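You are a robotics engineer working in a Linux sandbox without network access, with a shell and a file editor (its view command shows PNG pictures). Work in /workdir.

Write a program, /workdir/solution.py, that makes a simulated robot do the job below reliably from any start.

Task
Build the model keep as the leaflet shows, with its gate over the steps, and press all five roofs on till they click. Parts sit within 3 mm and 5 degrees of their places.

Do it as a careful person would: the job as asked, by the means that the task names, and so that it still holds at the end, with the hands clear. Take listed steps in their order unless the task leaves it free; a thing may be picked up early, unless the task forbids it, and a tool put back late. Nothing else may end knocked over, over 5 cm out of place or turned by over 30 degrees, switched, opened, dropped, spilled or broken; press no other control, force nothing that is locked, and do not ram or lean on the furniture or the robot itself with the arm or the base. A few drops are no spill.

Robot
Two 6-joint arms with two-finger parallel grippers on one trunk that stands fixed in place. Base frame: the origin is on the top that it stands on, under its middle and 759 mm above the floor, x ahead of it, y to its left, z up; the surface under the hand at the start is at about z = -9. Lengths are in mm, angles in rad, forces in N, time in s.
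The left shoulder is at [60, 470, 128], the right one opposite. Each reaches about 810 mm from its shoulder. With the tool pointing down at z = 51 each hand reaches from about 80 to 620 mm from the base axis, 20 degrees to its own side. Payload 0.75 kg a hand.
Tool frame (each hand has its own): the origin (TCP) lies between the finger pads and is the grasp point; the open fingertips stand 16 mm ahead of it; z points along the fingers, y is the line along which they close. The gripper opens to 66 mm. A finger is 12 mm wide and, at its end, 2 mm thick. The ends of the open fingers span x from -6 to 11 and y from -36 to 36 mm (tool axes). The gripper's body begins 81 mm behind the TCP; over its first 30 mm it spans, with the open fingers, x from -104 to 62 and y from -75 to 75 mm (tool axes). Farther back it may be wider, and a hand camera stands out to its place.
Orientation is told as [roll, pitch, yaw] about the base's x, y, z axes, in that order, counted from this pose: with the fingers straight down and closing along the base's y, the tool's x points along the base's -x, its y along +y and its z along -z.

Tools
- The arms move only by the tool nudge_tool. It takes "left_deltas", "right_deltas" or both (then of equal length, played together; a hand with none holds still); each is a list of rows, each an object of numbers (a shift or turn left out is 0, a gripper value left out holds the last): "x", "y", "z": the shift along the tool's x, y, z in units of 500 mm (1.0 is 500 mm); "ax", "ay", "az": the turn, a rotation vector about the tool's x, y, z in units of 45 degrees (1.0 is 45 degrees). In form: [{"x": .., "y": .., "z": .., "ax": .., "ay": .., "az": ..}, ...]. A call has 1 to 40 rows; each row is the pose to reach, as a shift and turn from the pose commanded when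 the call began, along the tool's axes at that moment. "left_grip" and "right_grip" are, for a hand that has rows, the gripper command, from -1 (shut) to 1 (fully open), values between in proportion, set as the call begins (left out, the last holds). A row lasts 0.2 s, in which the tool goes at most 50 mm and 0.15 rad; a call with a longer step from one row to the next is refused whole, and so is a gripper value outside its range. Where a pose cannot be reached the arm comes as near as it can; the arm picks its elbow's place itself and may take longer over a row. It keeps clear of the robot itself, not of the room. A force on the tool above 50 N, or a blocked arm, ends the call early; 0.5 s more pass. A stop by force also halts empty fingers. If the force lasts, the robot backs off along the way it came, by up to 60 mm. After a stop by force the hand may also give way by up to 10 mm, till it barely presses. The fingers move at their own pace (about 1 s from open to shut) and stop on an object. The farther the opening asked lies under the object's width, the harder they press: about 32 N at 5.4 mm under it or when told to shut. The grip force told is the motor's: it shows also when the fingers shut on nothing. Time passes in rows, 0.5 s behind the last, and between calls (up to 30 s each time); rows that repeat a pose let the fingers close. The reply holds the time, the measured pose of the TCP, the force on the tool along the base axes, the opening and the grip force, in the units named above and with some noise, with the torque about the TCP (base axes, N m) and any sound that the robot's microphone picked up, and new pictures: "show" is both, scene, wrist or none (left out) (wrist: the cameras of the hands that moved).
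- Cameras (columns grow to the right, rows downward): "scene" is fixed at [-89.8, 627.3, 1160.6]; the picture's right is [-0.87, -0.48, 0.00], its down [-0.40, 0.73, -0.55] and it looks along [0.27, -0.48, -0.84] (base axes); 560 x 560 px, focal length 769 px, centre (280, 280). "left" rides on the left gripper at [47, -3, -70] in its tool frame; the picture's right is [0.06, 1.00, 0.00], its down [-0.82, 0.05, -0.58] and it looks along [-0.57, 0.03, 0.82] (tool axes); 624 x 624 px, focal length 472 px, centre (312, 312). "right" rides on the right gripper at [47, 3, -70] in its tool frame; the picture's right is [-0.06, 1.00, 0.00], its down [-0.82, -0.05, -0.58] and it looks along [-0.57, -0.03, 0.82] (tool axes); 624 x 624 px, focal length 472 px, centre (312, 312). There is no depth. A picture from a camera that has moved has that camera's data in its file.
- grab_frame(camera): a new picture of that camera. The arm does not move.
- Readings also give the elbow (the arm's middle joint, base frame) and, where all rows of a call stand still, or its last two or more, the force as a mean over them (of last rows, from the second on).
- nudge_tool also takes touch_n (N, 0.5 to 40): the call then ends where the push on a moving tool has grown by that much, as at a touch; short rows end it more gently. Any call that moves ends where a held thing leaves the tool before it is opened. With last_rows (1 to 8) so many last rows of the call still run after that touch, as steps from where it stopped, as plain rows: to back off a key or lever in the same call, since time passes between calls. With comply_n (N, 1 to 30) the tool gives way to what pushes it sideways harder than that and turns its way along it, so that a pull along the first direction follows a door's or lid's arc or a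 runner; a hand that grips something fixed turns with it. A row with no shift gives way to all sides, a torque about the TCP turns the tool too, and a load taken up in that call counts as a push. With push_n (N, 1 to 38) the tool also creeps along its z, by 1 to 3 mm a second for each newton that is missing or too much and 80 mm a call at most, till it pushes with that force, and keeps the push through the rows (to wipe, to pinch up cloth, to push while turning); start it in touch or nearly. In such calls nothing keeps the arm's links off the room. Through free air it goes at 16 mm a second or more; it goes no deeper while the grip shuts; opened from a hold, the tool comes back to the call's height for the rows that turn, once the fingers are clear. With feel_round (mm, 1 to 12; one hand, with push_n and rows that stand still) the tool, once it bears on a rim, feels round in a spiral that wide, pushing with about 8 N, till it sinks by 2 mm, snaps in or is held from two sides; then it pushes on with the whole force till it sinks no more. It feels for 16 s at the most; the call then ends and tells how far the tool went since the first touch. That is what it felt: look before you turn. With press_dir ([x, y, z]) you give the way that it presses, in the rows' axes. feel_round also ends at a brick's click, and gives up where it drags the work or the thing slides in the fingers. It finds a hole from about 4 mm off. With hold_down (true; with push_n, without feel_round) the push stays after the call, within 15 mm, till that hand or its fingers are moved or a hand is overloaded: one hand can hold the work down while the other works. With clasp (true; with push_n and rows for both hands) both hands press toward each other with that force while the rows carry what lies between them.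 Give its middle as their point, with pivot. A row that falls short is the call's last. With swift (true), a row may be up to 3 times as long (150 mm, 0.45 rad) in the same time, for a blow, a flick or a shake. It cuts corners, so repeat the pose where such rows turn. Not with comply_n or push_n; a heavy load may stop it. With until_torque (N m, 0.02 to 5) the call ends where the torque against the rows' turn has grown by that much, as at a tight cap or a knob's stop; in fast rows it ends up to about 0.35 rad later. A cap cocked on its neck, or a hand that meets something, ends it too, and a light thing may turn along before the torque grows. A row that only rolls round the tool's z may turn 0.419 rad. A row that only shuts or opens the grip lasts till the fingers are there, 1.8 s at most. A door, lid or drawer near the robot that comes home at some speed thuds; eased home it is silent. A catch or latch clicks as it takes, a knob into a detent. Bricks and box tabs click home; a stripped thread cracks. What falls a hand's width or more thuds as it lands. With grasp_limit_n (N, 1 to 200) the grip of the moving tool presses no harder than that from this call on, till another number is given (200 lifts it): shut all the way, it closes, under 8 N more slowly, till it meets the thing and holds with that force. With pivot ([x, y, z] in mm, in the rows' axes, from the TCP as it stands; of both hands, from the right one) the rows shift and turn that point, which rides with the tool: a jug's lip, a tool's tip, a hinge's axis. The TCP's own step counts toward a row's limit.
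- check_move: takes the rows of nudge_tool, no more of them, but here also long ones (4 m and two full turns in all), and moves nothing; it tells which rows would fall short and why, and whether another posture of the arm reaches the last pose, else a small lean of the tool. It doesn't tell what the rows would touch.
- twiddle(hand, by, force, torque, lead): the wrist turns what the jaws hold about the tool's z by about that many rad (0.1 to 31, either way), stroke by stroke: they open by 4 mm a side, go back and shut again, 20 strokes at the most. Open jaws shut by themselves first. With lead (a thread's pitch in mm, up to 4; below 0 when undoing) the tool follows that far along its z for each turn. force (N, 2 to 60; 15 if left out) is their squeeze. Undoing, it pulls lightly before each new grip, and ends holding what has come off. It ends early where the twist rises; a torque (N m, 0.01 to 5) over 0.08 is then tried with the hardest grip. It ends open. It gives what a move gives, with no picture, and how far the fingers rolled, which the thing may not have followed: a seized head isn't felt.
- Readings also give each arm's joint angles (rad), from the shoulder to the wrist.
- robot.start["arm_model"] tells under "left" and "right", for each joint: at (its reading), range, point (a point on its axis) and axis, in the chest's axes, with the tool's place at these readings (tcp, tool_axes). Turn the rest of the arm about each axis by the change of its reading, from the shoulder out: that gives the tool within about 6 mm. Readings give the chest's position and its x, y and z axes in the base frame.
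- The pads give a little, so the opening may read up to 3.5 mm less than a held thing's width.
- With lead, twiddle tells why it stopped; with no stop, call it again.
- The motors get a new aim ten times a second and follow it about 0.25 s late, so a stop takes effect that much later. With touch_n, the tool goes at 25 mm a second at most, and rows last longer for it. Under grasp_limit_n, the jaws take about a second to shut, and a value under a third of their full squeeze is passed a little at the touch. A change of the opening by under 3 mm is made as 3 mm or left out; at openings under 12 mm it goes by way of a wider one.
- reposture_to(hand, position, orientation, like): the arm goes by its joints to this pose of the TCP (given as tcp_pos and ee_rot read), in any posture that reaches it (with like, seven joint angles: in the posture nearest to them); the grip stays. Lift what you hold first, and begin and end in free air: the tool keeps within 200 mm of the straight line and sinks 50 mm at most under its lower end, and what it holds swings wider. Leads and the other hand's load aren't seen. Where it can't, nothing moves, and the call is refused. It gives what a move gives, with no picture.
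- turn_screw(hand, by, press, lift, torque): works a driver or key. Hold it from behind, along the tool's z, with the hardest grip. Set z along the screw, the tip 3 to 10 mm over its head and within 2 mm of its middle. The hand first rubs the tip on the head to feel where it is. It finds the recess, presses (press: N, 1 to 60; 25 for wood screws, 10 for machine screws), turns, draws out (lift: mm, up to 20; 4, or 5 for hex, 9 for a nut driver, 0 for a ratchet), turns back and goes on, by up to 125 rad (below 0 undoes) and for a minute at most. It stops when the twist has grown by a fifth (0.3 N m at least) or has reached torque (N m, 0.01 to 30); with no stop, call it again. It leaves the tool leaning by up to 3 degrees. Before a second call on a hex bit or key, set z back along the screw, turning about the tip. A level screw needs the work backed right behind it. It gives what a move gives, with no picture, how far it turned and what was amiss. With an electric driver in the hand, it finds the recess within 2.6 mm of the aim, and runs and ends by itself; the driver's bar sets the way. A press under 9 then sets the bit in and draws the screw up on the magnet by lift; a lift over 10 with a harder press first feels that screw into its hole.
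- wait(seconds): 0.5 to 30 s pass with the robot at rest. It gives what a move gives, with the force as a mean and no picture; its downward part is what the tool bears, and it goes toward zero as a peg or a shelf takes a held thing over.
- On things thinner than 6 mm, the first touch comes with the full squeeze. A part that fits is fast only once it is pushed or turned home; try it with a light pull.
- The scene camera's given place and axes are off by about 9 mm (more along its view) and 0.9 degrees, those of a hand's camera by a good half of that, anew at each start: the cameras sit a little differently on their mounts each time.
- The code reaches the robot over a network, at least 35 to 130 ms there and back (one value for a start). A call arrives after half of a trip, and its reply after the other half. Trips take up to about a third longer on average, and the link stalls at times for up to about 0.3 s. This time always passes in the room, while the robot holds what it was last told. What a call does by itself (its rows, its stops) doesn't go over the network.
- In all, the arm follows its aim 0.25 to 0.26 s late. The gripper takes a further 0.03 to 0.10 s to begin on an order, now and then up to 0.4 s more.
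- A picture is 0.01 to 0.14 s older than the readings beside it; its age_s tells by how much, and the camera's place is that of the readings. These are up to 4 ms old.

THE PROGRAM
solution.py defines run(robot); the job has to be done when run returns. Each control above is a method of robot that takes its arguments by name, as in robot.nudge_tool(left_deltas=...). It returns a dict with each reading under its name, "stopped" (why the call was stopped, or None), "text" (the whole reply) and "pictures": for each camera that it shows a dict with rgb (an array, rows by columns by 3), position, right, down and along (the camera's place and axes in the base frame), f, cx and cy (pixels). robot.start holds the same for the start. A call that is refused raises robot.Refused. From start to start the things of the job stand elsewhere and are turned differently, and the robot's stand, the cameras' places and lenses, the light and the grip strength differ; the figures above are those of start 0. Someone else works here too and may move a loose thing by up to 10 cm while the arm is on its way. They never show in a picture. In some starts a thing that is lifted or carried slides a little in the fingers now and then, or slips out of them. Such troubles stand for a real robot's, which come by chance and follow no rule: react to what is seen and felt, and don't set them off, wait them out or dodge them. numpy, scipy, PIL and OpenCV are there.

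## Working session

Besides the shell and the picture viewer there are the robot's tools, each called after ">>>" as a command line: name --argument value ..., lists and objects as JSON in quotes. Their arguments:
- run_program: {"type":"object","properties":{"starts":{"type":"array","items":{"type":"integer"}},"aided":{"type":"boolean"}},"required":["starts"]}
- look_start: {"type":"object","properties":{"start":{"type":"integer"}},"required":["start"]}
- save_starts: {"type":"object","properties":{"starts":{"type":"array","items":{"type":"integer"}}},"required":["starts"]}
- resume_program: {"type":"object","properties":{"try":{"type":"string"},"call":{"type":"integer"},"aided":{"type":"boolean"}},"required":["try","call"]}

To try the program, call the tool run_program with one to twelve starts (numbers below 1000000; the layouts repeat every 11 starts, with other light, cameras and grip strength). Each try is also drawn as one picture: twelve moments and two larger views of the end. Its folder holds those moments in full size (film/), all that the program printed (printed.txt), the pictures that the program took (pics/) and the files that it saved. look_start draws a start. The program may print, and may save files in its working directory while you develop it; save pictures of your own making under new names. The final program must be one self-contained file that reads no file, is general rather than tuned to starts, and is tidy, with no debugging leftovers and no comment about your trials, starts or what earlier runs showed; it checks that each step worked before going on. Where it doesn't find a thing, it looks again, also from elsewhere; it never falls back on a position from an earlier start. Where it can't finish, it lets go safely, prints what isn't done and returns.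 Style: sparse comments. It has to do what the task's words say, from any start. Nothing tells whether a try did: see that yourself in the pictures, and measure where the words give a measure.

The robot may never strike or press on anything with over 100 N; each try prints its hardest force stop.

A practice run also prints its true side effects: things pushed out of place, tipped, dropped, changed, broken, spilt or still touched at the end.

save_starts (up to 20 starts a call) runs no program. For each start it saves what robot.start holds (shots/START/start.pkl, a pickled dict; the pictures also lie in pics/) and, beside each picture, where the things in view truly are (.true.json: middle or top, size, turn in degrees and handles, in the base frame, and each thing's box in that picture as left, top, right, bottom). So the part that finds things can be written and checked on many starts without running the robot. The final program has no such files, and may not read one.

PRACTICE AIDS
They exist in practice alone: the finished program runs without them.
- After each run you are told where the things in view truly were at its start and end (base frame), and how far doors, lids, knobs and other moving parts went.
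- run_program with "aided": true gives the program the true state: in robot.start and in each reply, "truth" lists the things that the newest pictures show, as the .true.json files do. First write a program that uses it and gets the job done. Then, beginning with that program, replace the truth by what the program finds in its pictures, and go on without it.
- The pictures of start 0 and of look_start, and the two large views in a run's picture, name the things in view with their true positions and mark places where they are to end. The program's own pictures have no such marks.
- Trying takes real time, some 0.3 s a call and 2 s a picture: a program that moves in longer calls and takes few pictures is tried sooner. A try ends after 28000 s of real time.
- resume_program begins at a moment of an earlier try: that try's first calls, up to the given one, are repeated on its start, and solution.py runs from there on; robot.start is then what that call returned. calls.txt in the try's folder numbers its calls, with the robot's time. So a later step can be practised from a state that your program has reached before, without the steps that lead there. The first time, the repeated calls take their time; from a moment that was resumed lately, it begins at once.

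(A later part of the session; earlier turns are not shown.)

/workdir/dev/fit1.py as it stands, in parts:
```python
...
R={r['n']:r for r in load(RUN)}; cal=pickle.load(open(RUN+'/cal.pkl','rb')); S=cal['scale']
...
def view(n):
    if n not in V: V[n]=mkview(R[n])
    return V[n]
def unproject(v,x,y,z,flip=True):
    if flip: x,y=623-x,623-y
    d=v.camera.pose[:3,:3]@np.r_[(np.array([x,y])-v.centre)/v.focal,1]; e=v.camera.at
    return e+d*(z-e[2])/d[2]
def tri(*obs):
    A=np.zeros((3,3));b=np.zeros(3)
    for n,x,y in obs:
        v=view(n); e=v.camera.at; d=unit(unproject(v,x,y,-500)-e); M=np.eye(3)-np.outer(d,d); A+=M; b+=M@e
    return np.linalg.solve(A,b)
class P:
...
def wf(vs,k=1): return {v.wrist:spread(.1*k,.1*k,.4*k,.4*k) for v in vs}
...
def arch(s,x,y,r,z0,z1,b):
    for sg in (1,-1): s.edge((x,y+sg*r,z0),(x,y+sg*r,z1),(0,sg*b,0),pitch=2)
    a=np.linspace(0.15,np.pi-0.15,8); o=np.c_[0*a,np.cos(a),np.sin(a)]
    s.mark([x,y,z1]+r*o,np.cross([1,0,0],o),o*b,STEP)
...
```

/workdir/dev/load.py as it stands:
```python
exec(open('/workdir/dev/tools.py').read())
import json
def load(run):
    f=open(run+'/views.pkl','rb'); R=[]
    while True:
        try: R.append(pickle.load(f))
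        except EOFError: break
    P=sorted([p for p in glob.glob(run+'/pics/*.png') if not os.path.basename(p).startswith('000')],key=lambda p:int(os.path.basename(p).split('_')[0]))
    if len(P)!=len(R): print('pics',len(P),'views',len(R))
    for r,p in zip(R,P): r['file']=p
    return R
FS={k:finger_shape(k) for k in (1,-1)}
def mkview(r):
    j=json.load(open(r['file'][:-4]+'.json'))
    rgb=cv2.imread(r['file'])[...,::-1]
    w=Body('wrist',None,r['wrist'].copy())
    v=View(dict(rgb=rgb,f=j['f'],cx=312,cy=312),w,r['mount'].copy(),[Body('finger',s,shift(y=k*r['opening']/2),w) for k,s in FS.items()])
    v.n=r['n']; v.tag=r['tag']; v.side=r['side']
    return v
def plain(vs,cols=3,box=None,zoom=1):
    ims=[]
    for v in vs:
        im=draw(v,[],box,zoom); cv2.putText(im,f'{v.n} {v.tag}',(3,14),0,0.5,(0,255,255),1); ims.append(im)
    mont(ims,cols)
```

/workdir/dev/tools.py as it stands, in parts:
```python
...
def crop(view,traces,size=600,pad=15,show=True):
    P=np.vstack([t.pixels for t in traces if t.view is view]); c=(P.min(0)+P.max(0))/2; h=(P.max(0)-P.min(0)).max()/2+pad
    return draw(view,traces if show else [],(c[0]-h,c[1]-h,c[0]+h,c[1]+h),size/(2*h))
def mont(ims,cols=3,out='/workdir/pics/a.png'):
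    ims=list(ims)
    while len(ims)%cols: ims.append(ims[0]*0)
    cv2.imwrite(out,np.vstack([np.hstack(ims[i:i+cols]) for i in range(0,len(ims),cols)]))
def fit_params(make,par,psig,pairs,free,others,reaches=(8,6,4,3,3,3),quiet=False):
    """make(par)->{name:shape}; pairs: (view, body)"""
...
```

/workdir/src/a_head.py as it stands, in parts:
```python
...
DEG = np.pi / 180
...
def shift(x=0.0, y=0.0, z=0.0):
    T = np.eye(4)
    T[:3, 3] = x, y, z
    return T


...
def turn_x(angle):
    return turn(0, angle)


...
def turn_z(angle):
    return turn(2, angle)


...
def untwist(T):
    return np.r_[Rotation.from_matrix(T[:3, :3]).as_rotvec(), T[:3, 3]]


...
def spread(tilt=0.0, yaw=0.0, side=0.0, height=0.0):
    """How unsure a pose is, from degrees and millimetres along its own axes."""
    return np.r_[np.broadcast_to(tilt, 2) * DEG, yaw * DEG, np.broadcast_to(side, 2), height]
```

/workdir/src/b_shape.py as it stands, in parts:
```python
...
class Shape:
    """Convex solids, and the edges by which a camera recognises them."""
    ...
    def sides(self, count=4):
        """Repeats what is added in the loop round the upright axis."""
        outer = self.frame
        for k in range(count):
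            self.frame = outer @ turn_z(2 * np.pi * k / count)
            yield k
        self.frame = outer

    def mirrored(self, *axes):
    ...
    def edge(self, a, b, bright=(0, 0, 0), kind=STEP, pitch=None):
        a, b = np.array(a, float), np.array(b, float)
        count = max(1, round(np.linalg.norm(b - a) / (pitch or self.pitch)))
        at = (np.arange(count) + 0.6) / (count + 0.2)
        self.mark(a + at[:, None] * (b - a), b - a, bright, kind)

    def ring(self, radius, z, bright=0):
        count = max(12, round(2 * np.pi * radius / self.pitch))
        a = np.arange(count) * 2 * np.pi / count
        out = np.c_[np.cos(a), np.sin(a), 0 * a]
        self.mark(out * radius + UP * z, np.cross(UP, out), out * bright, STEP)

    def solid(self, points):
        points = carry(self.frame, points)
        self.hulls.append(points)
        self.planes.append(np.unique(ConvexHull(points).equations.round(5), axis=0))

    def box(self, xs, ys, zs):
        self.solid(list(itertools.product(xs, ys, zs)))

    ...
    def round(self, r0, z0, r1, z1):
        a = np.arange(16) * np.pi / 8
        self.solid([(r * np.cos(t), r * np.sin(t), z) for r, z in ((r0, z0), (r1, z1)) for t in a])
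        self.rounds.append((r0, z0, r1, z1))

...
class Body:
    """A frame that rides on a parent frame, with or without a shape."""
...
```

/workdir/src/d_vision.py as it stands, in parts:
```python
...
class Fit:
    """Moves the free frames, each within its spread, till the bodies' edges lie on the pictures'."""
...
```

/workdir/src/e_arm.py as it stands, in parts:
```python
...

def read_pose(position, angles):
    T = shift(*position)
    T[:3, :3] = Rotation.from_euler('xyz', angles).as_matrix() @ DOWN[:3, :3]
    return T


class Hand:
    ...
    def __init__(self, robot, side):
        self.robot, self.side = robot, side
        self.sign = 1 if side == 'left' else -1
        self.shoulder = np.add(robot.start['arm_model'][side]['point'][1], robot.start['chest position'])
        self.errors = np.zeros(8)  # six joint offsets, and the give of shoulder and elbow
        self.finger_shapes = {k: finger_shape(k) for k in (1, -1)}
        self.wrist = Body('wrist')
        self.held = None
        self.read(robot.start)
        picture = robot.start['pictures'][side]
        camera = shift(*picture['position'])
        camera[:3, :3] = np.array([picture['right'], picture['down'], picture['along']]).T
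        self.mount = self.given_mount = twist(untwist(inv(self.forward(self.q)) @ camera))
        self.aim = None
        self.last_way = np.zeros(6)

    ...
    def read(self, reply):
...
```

View /workdir/pics/a.png

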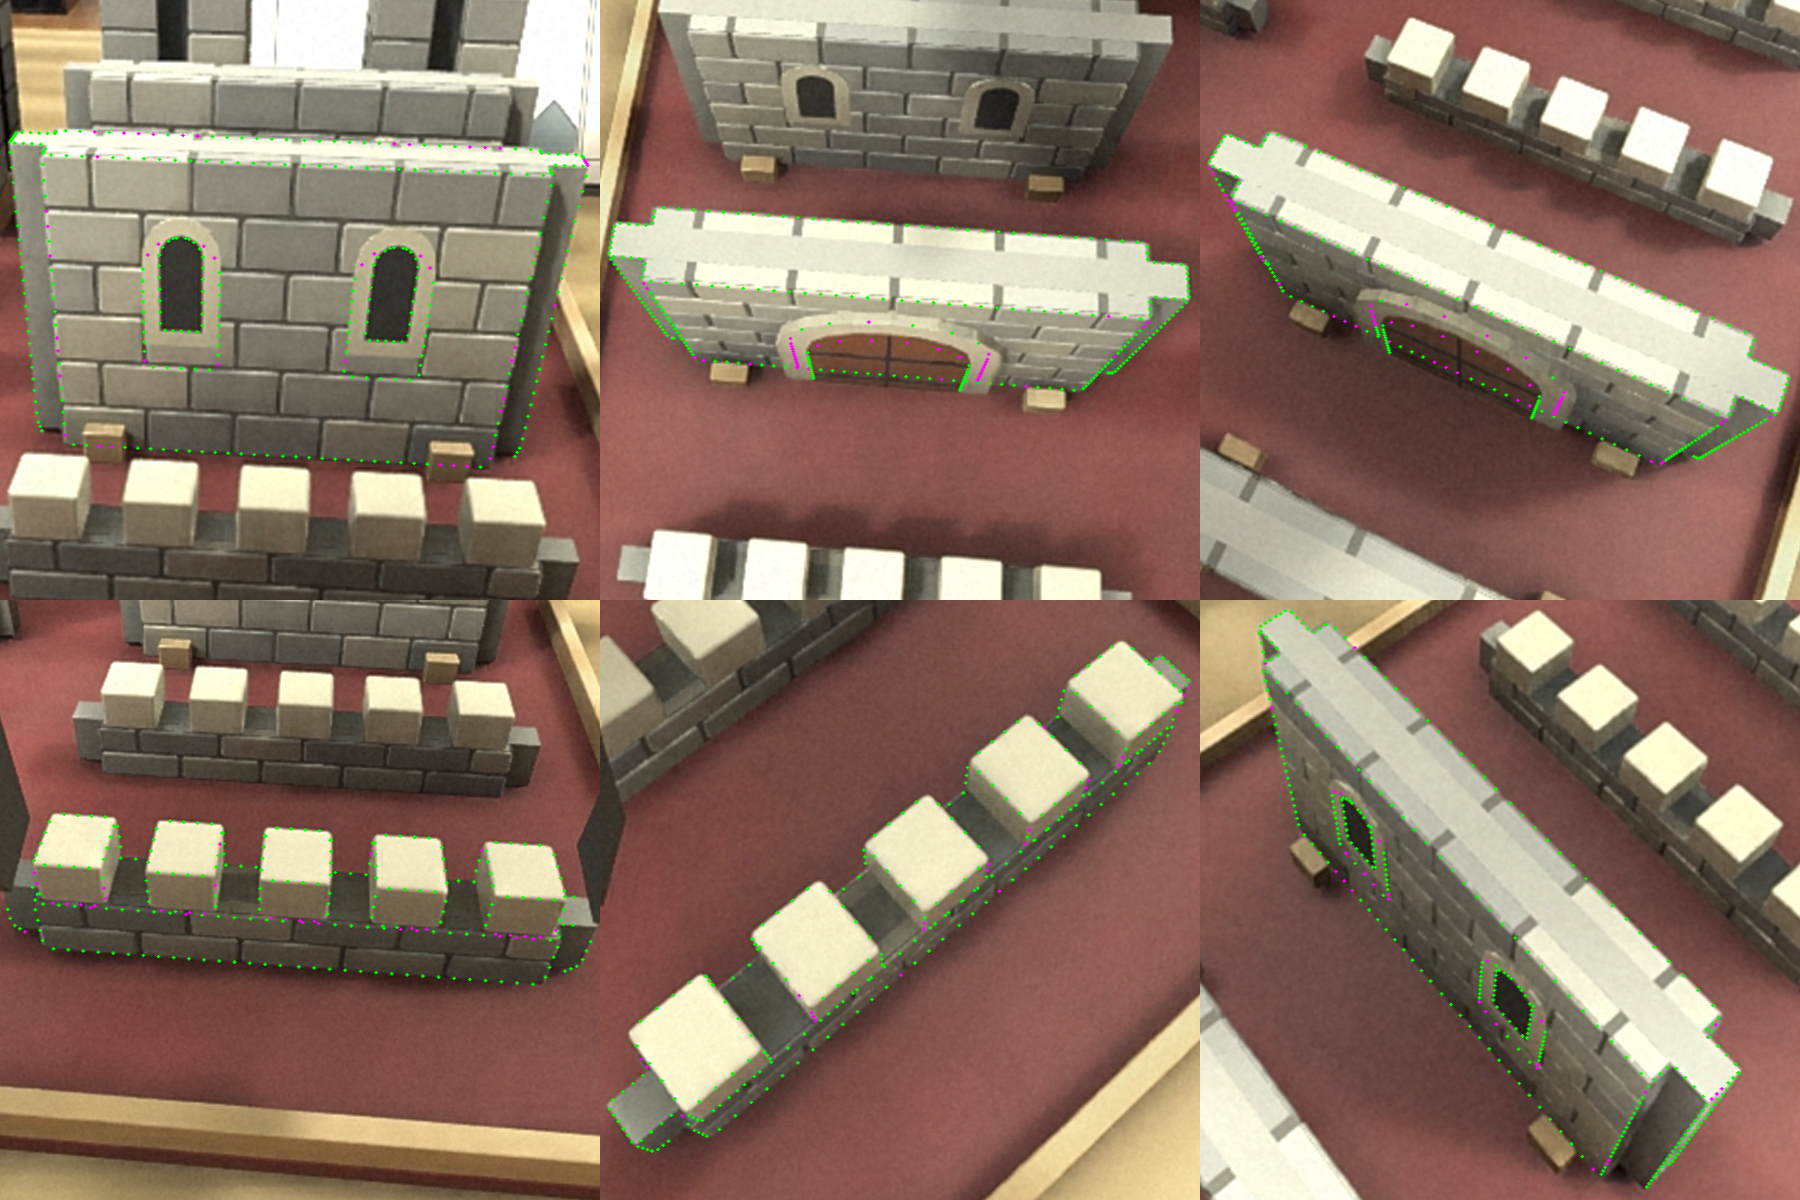

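```bash
cd /workdir && cat >> dev/fit1.py <<'E'
def deck(p):
    p=P(p); s=Shape(3)
    s.box((-p.A,p.A),(-p.B,p.B),(0,p.H)); s.box((-p.B,p.B),(-p.A,p.A),(0,p.H))
    for _ in s.sides():
        s.box((p.ci,p.co),(-p.co,p.co),(p.H,p.ch))
        s.edge((p.co,-p.co,p.ch),(p.co,p.co,p.ch),(-1,0,0),pitch=2); s.edge((p.ci,-p.ci,p.ch),(p.ci,p.ci,p.ch),(1,0,0),pitch=1.5)
        s.edge((p.cb,-p.co,p.H),(p.cb,p.co,p.H),(0,0,1)); s.edge((p.co,p.co,p.H),(p.co,p.co,p.ch))
        for z in (0,p.H):
            s.edge((p.A,-p.B,z),(p.A,p.B,z))
            for _ in s.mirrored(1): s.edge((p.B,p.B,z),(p.A,p.B,z))
    return {'deck':s}
def beacon(p):
    p=P(p); s=Shape(2)
    s.box((-p.Wx,p.Wx),(-p.Wy,p.Wy),(p.z0,p.H))
    for k in s.sides():
        W,e=((p.Wx,p.Wy),(p.Wy,p.Wx))[k%2]
        s.edge((W,-e,p.H),(W,e,p.H)); s.edge((W,-e,p.z0),(W,e,p.z0)); s.edge((W,e,p.z0),(W,e,p.H),pitch=3)
        arch(s,p.wx,0,p.wr,p.w0,p.w1,0); s.edge((p.wx,-p.wr,p.w0),(p.wx,p.wr,p.w0))
    s.round(4.69,p.H,4.69,p.sh-1.45); s.round(4.69,p.sh-1.45,3.26,p.sh); s.ring(3.26,p.sh); s.ring(4.69,p.sh-1.45)
    return {'beacon':s}
def roof(p):
    p=P(p); s=Shape(2)
    s.round(p.r,0,p.r,p.h); s.ring(p.r,0); s.ring(p.r,p.h); s.round(p.rc,p.h,p.rt,p.H); s.ring(p.rt,p.H); s.ring(p.hole,0)
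    return {'roof':s}
def big(p):
    p=P(p); s=Shape(2)
    s.round(p.r,0,p.r,p.h); s.ring(p.r,0); s.ring(p.r,p.h); s.round(p.rc,p.h,p.rt,p.H); s.pitch=1; s.round(p.f,p.H,p.f,p.F); s.ring(p.f,p.F); s.ring(p.fi,p.F,1); s.ring(p.f,p.H)
    return {'big':s}
def flag(p):
    p=P(p); s=Shape(1.5)
    s.round(p.r,24,p.r,p.z); s.round(p.r,p.z,p.rt,59)
    pts=[(-2.5,p.a),(-p.L,p.b),(-p.L,p.c),(-2.5,p.d)]
    s.solid([(x,y,z) for x in (-p.t,p.t) for y,z in pts])
    for _ in s.mirrored(0):
        for a,b in zip(pts,pts[1:]): s.edge((p.t,*a),(p.t,*b))
    t=Shape(2); t.round(p.R,0,p.R,p.S); t.ring(p.R,0); t.ring(p.R,p.S)
    return {'flag':s,'stand':t}
E
cat > /tmp/t.py <<'E'
exec(open('/workdir/dev/fit1.py').read())
vs=[view(n) for n in R if 123<=n<=177]
Z=-2.3
out=[]
def go(make,par,name,T,sig,show,fixed=(),extra=()):
    b=Body(name,make(par)[name],T,scale=S); bs=[b]+[Body(n,make(par)[n],T,scale=S) for n,T in extra]
    for o in bs: f=Fit(vs,[o],{o:sig}); 
    free={**{o:sig for o in bs},**wf(vs)}
    for _ in range(2): par,T=fit_params(make,par,{'*':1.0,**{k:0 for k in fixed}},[(v,o) for v in vs for o in bs],free,bs,quiet=_==0)
    for o in bs: print(o.name,o.at,untwist(o.pose)[:3]/DEG)
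    out.extend(crop(view(n),T,600,5) for n in show)
    for v in vs: v.wrist.local=R[v.n]['wrist'].copy()
    return par
c=tri((161,324,392),(163,940-624,354)); print(c)
go(deck,dict(A=65.1,B=40.6,H=6.1,co=19.1,cb=19.3,ci=12.1,ch=19.1),'deck',shift(c[0],c[1],Z)@turn_z(-.5*DEG),spread(.2,2,2,1),[161])
c=tri((131,933-624,310),(133,1568-1248,311)); print(c)
go(beacon,dict(Wx=21.1,Wy=20.6,z0=.5,H=54.1,wx=21.4,wr=5.1,w0=22.1,w1=39.1,sh=62),'beacon',shift(c[0],c[1],c[2]-62*S)@turn_z(-.5*DEG),spread(.2,2,2,1),[143],['z0'])
c=tri((143,298,1063-624),(153,1522-1248,896-624),(123,469,328)); print(c)
go(big,dict(r=26,h=10.1,rc=26,rt=6,H=35,f=6,F=(c[2]-Z)/S,fi=4.5),'big',shift(c[0],c[1],Z),spread(.2,.01,2,.5),[143])
c=tri((151,1119-624,1171-624),(123,535,565)); print(c)
go(roof,dict(r=20,h=10.1,rc=20,rt=1,H=(c[2]-Z)/S,hole=6),'roof',shift(c[0],c[1],Z),spread(.2,.01,2,.5),[151])
c=tri((151,891-624,978-624),(153,1515-1248,937-624)); d=tri((151,898-624,1050-624),(153,1520-1248,1047-624)); print(c,d, tri((151,978-624,944-624),(153,1628-1248,965-624)),tri((151,905-624,1027-624),(153,1527-1248,1008-624)))
go(flag,dict(r=2.5,z=57,rt=1.2,a=56.5,b=49,c=46,d=37,L=28.5,t=1.2,R=10,S=24),'flag',shift(*c)@turn_x(2*DEG)@shift(z=-59*S),spread(1,2,1,.5),[153,151],extra=[('stand',shift(d[0],d[1],Z))])
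mont(out)
E
OMP_NUM_THREADS=1 python3 /tmp/t.py
```

```text
[ 374.68 -283.19   14.36]
A=65.84(0.06) B=41.05(0.04) H=3.51(0.08) co=20.95(0.03) cb=19.30(1.00) ci=12.80(0.03) ch=16.66(0.08) | n 5195 match 0.95 mad 0.10
deck [ 374.33 -282.73   -0.87] [ 0.01  0.11 -1.33]
[ 416.4  -418.29   75.37]
Wx=20.73(0.04) Wy=20.56(0.03) H=54.55(0.13) wx=21.31(0.05) wr=4.79(0.04) w0=23.67(0.18) w1=39.74(0.18) sh=62.94(0.14) | n 2817 match 0.91 mad 0.24
beacon [ 416.26 -418.01    9.15] [-0.    0.1  -1.13]
[ 335.09 -415.98   38.23]
r=26.60(0.03) h=9.53(0.10) rc=26.62(0.14) rt=6.95(0.15) H=34.42(0.12) f=6.45(1.00) F=38.10(0.11) fi=4.39(0.02) | n 3661 match 0.96 mad 0.13
big [ 335.65 -416.11   -2.74] [0.06 0.23 0.  ]
[ 211.49 -429.47   37.43]
r=19.85(0.06) h=10.05(0.29) rc=20.00(1.00) rt=0.74(0.06) H=36.42(0.32) hole=6.00(1.00) | n 574 match 0.97 mad 0.23
roof [ 211.35 -430.19   -2.74] [ 0.02  0.   -0.  ]
[ 272.71 -416.02   63.24] [ 274.12 -415.49   21.7 ] [ 271.33 -445.11   52.8 ] [ 271.64 -417.69   39.18]
r=2.31(0.02) z=57.16(0.95) rt=1.67(0.43) a=56.72(0.36) b=49.22(0.37) c=44.51(0.39) d=37.07(0.39) L=28.59(0.15) t=1.48(0.02) R=10.43(0.03) S=22.84(0.16) | n 1779 match 0.94 mad 0.10
flag [ 273.18 -414.18   -0.3 ] [ 1.91  0.19 -1.28]
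stand [ 273.21 -414.55   -2.6 ] [ 0.08  0.16 -0.  ]
```

View /workdir/pics/a.png

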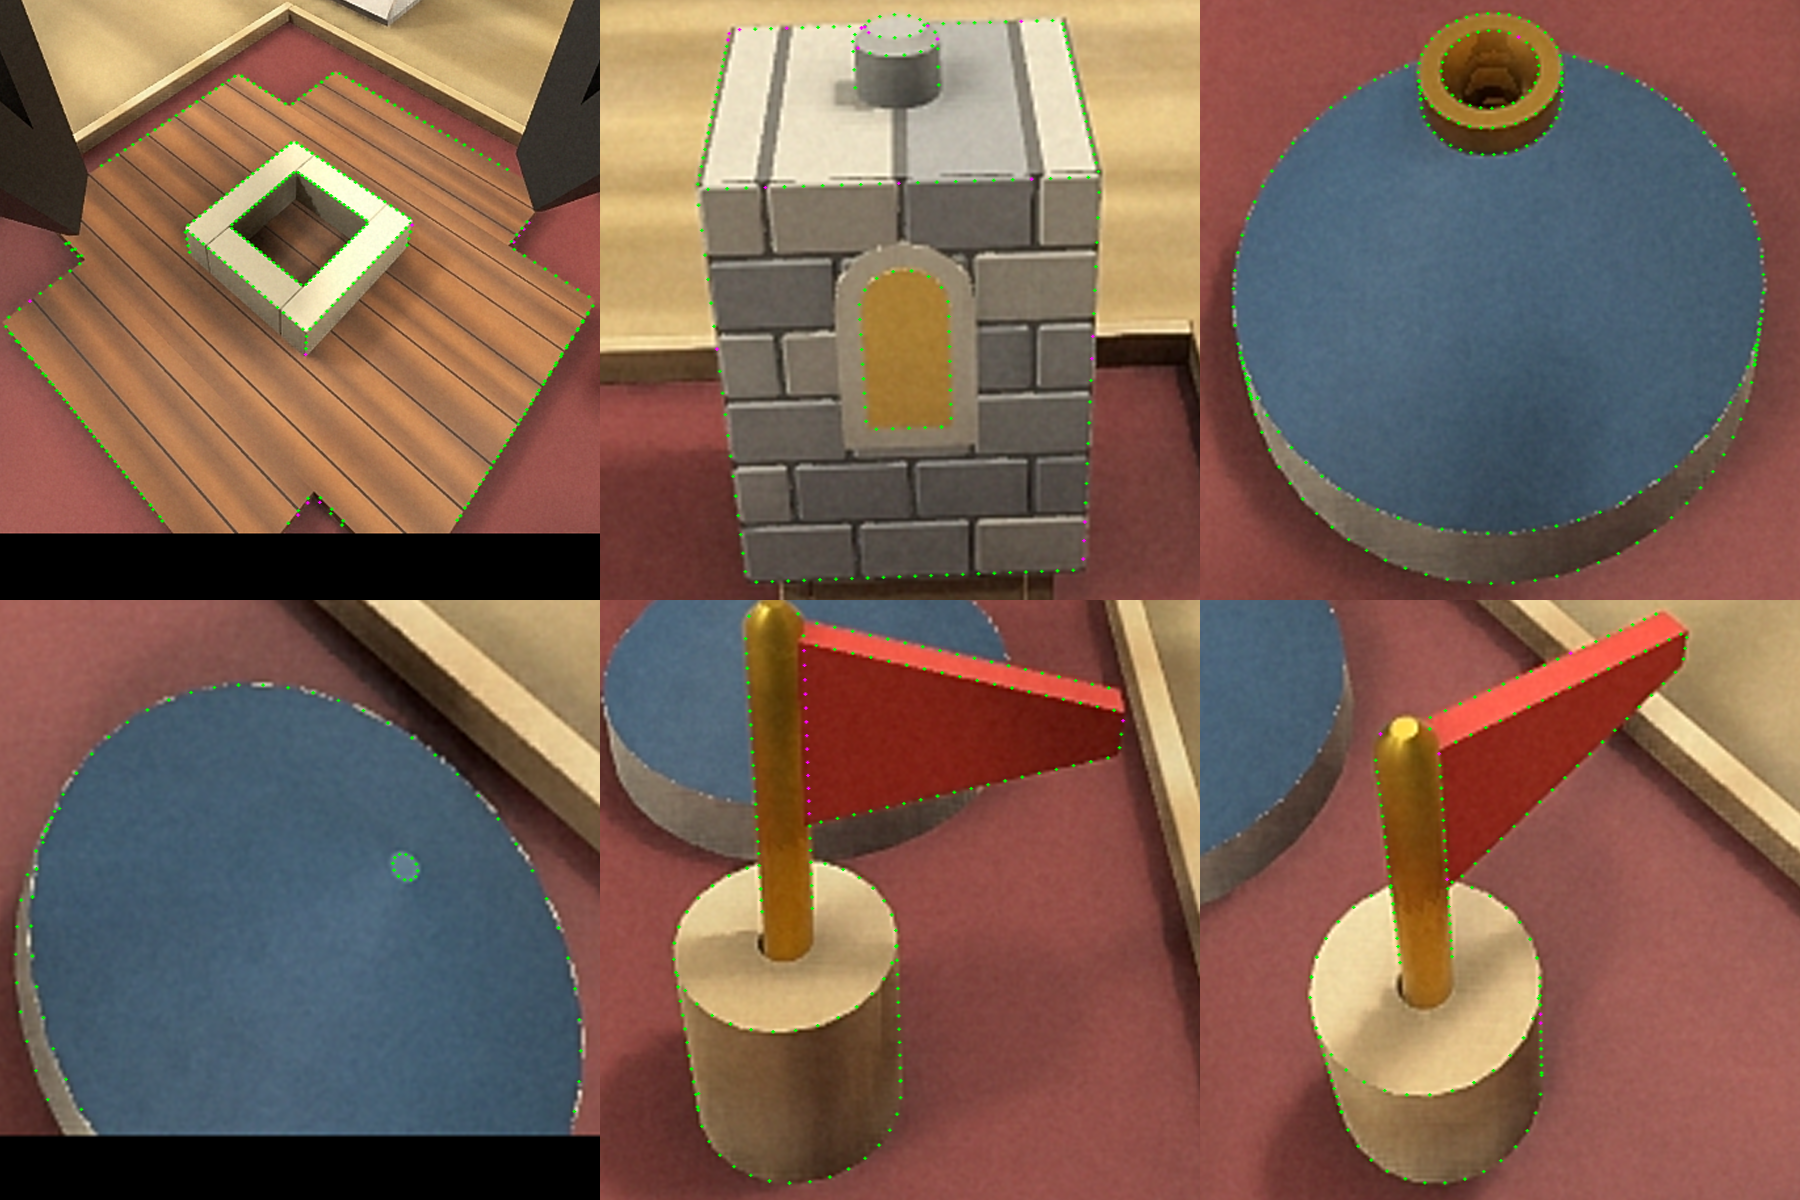

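```bash
cd /workdir && cat > /tmp/t.py <<'E'
exec(open('/workdir/dev/fit1.py').read())
print(unproject(view(48),510,250,-7),unproject(view(50),998-624,252,-7),unproject(view(50),795-624,75,-7),unproject(view(161),392,236,-7),unproject(view(161),528,126,-7))
ims=[]
for k in range(11):
    st=pickle.load(open(f'/workdir/shots/{k}/start.pkl','rb')); p=st['pictures']['scene']
    Y,X=np.meshgrid(np.arange(600,-600,-2.),np.arange(750,0,-2.)); Pn=np.stack([X,Y,0*X-5],-1)-p['position']
    c=Pn@np.array([p['right'],p['down'],p['along']]).T; uv=(c[...,:2]/c[...,2:]*p['f']+[p['cx'],p['cy']]).astype('f4')
    im=cv2.remap(p['rgb'][...,::-1],uv[...,0],uv[...,1],cv2.INTER_LINEAR)
    im[25::50,::4]=(0,255,255); im[::4,::50]=(0,255,255); cv2.putText(im,str(k),(5,20),0,.7,(0,255,255),2); ims.append(im)
mont(ims)
E
OMP_NUM_THREADS=1 python3 /tmp/t.py
```

```text
[490.99 187.46  -7.  ] [490.24 185.98  -7.  ] [682.93 188.5   -7.  ] [ 494.9  -232.93   -7.  ] [ 686.64 -230.44   -7.  ]
```

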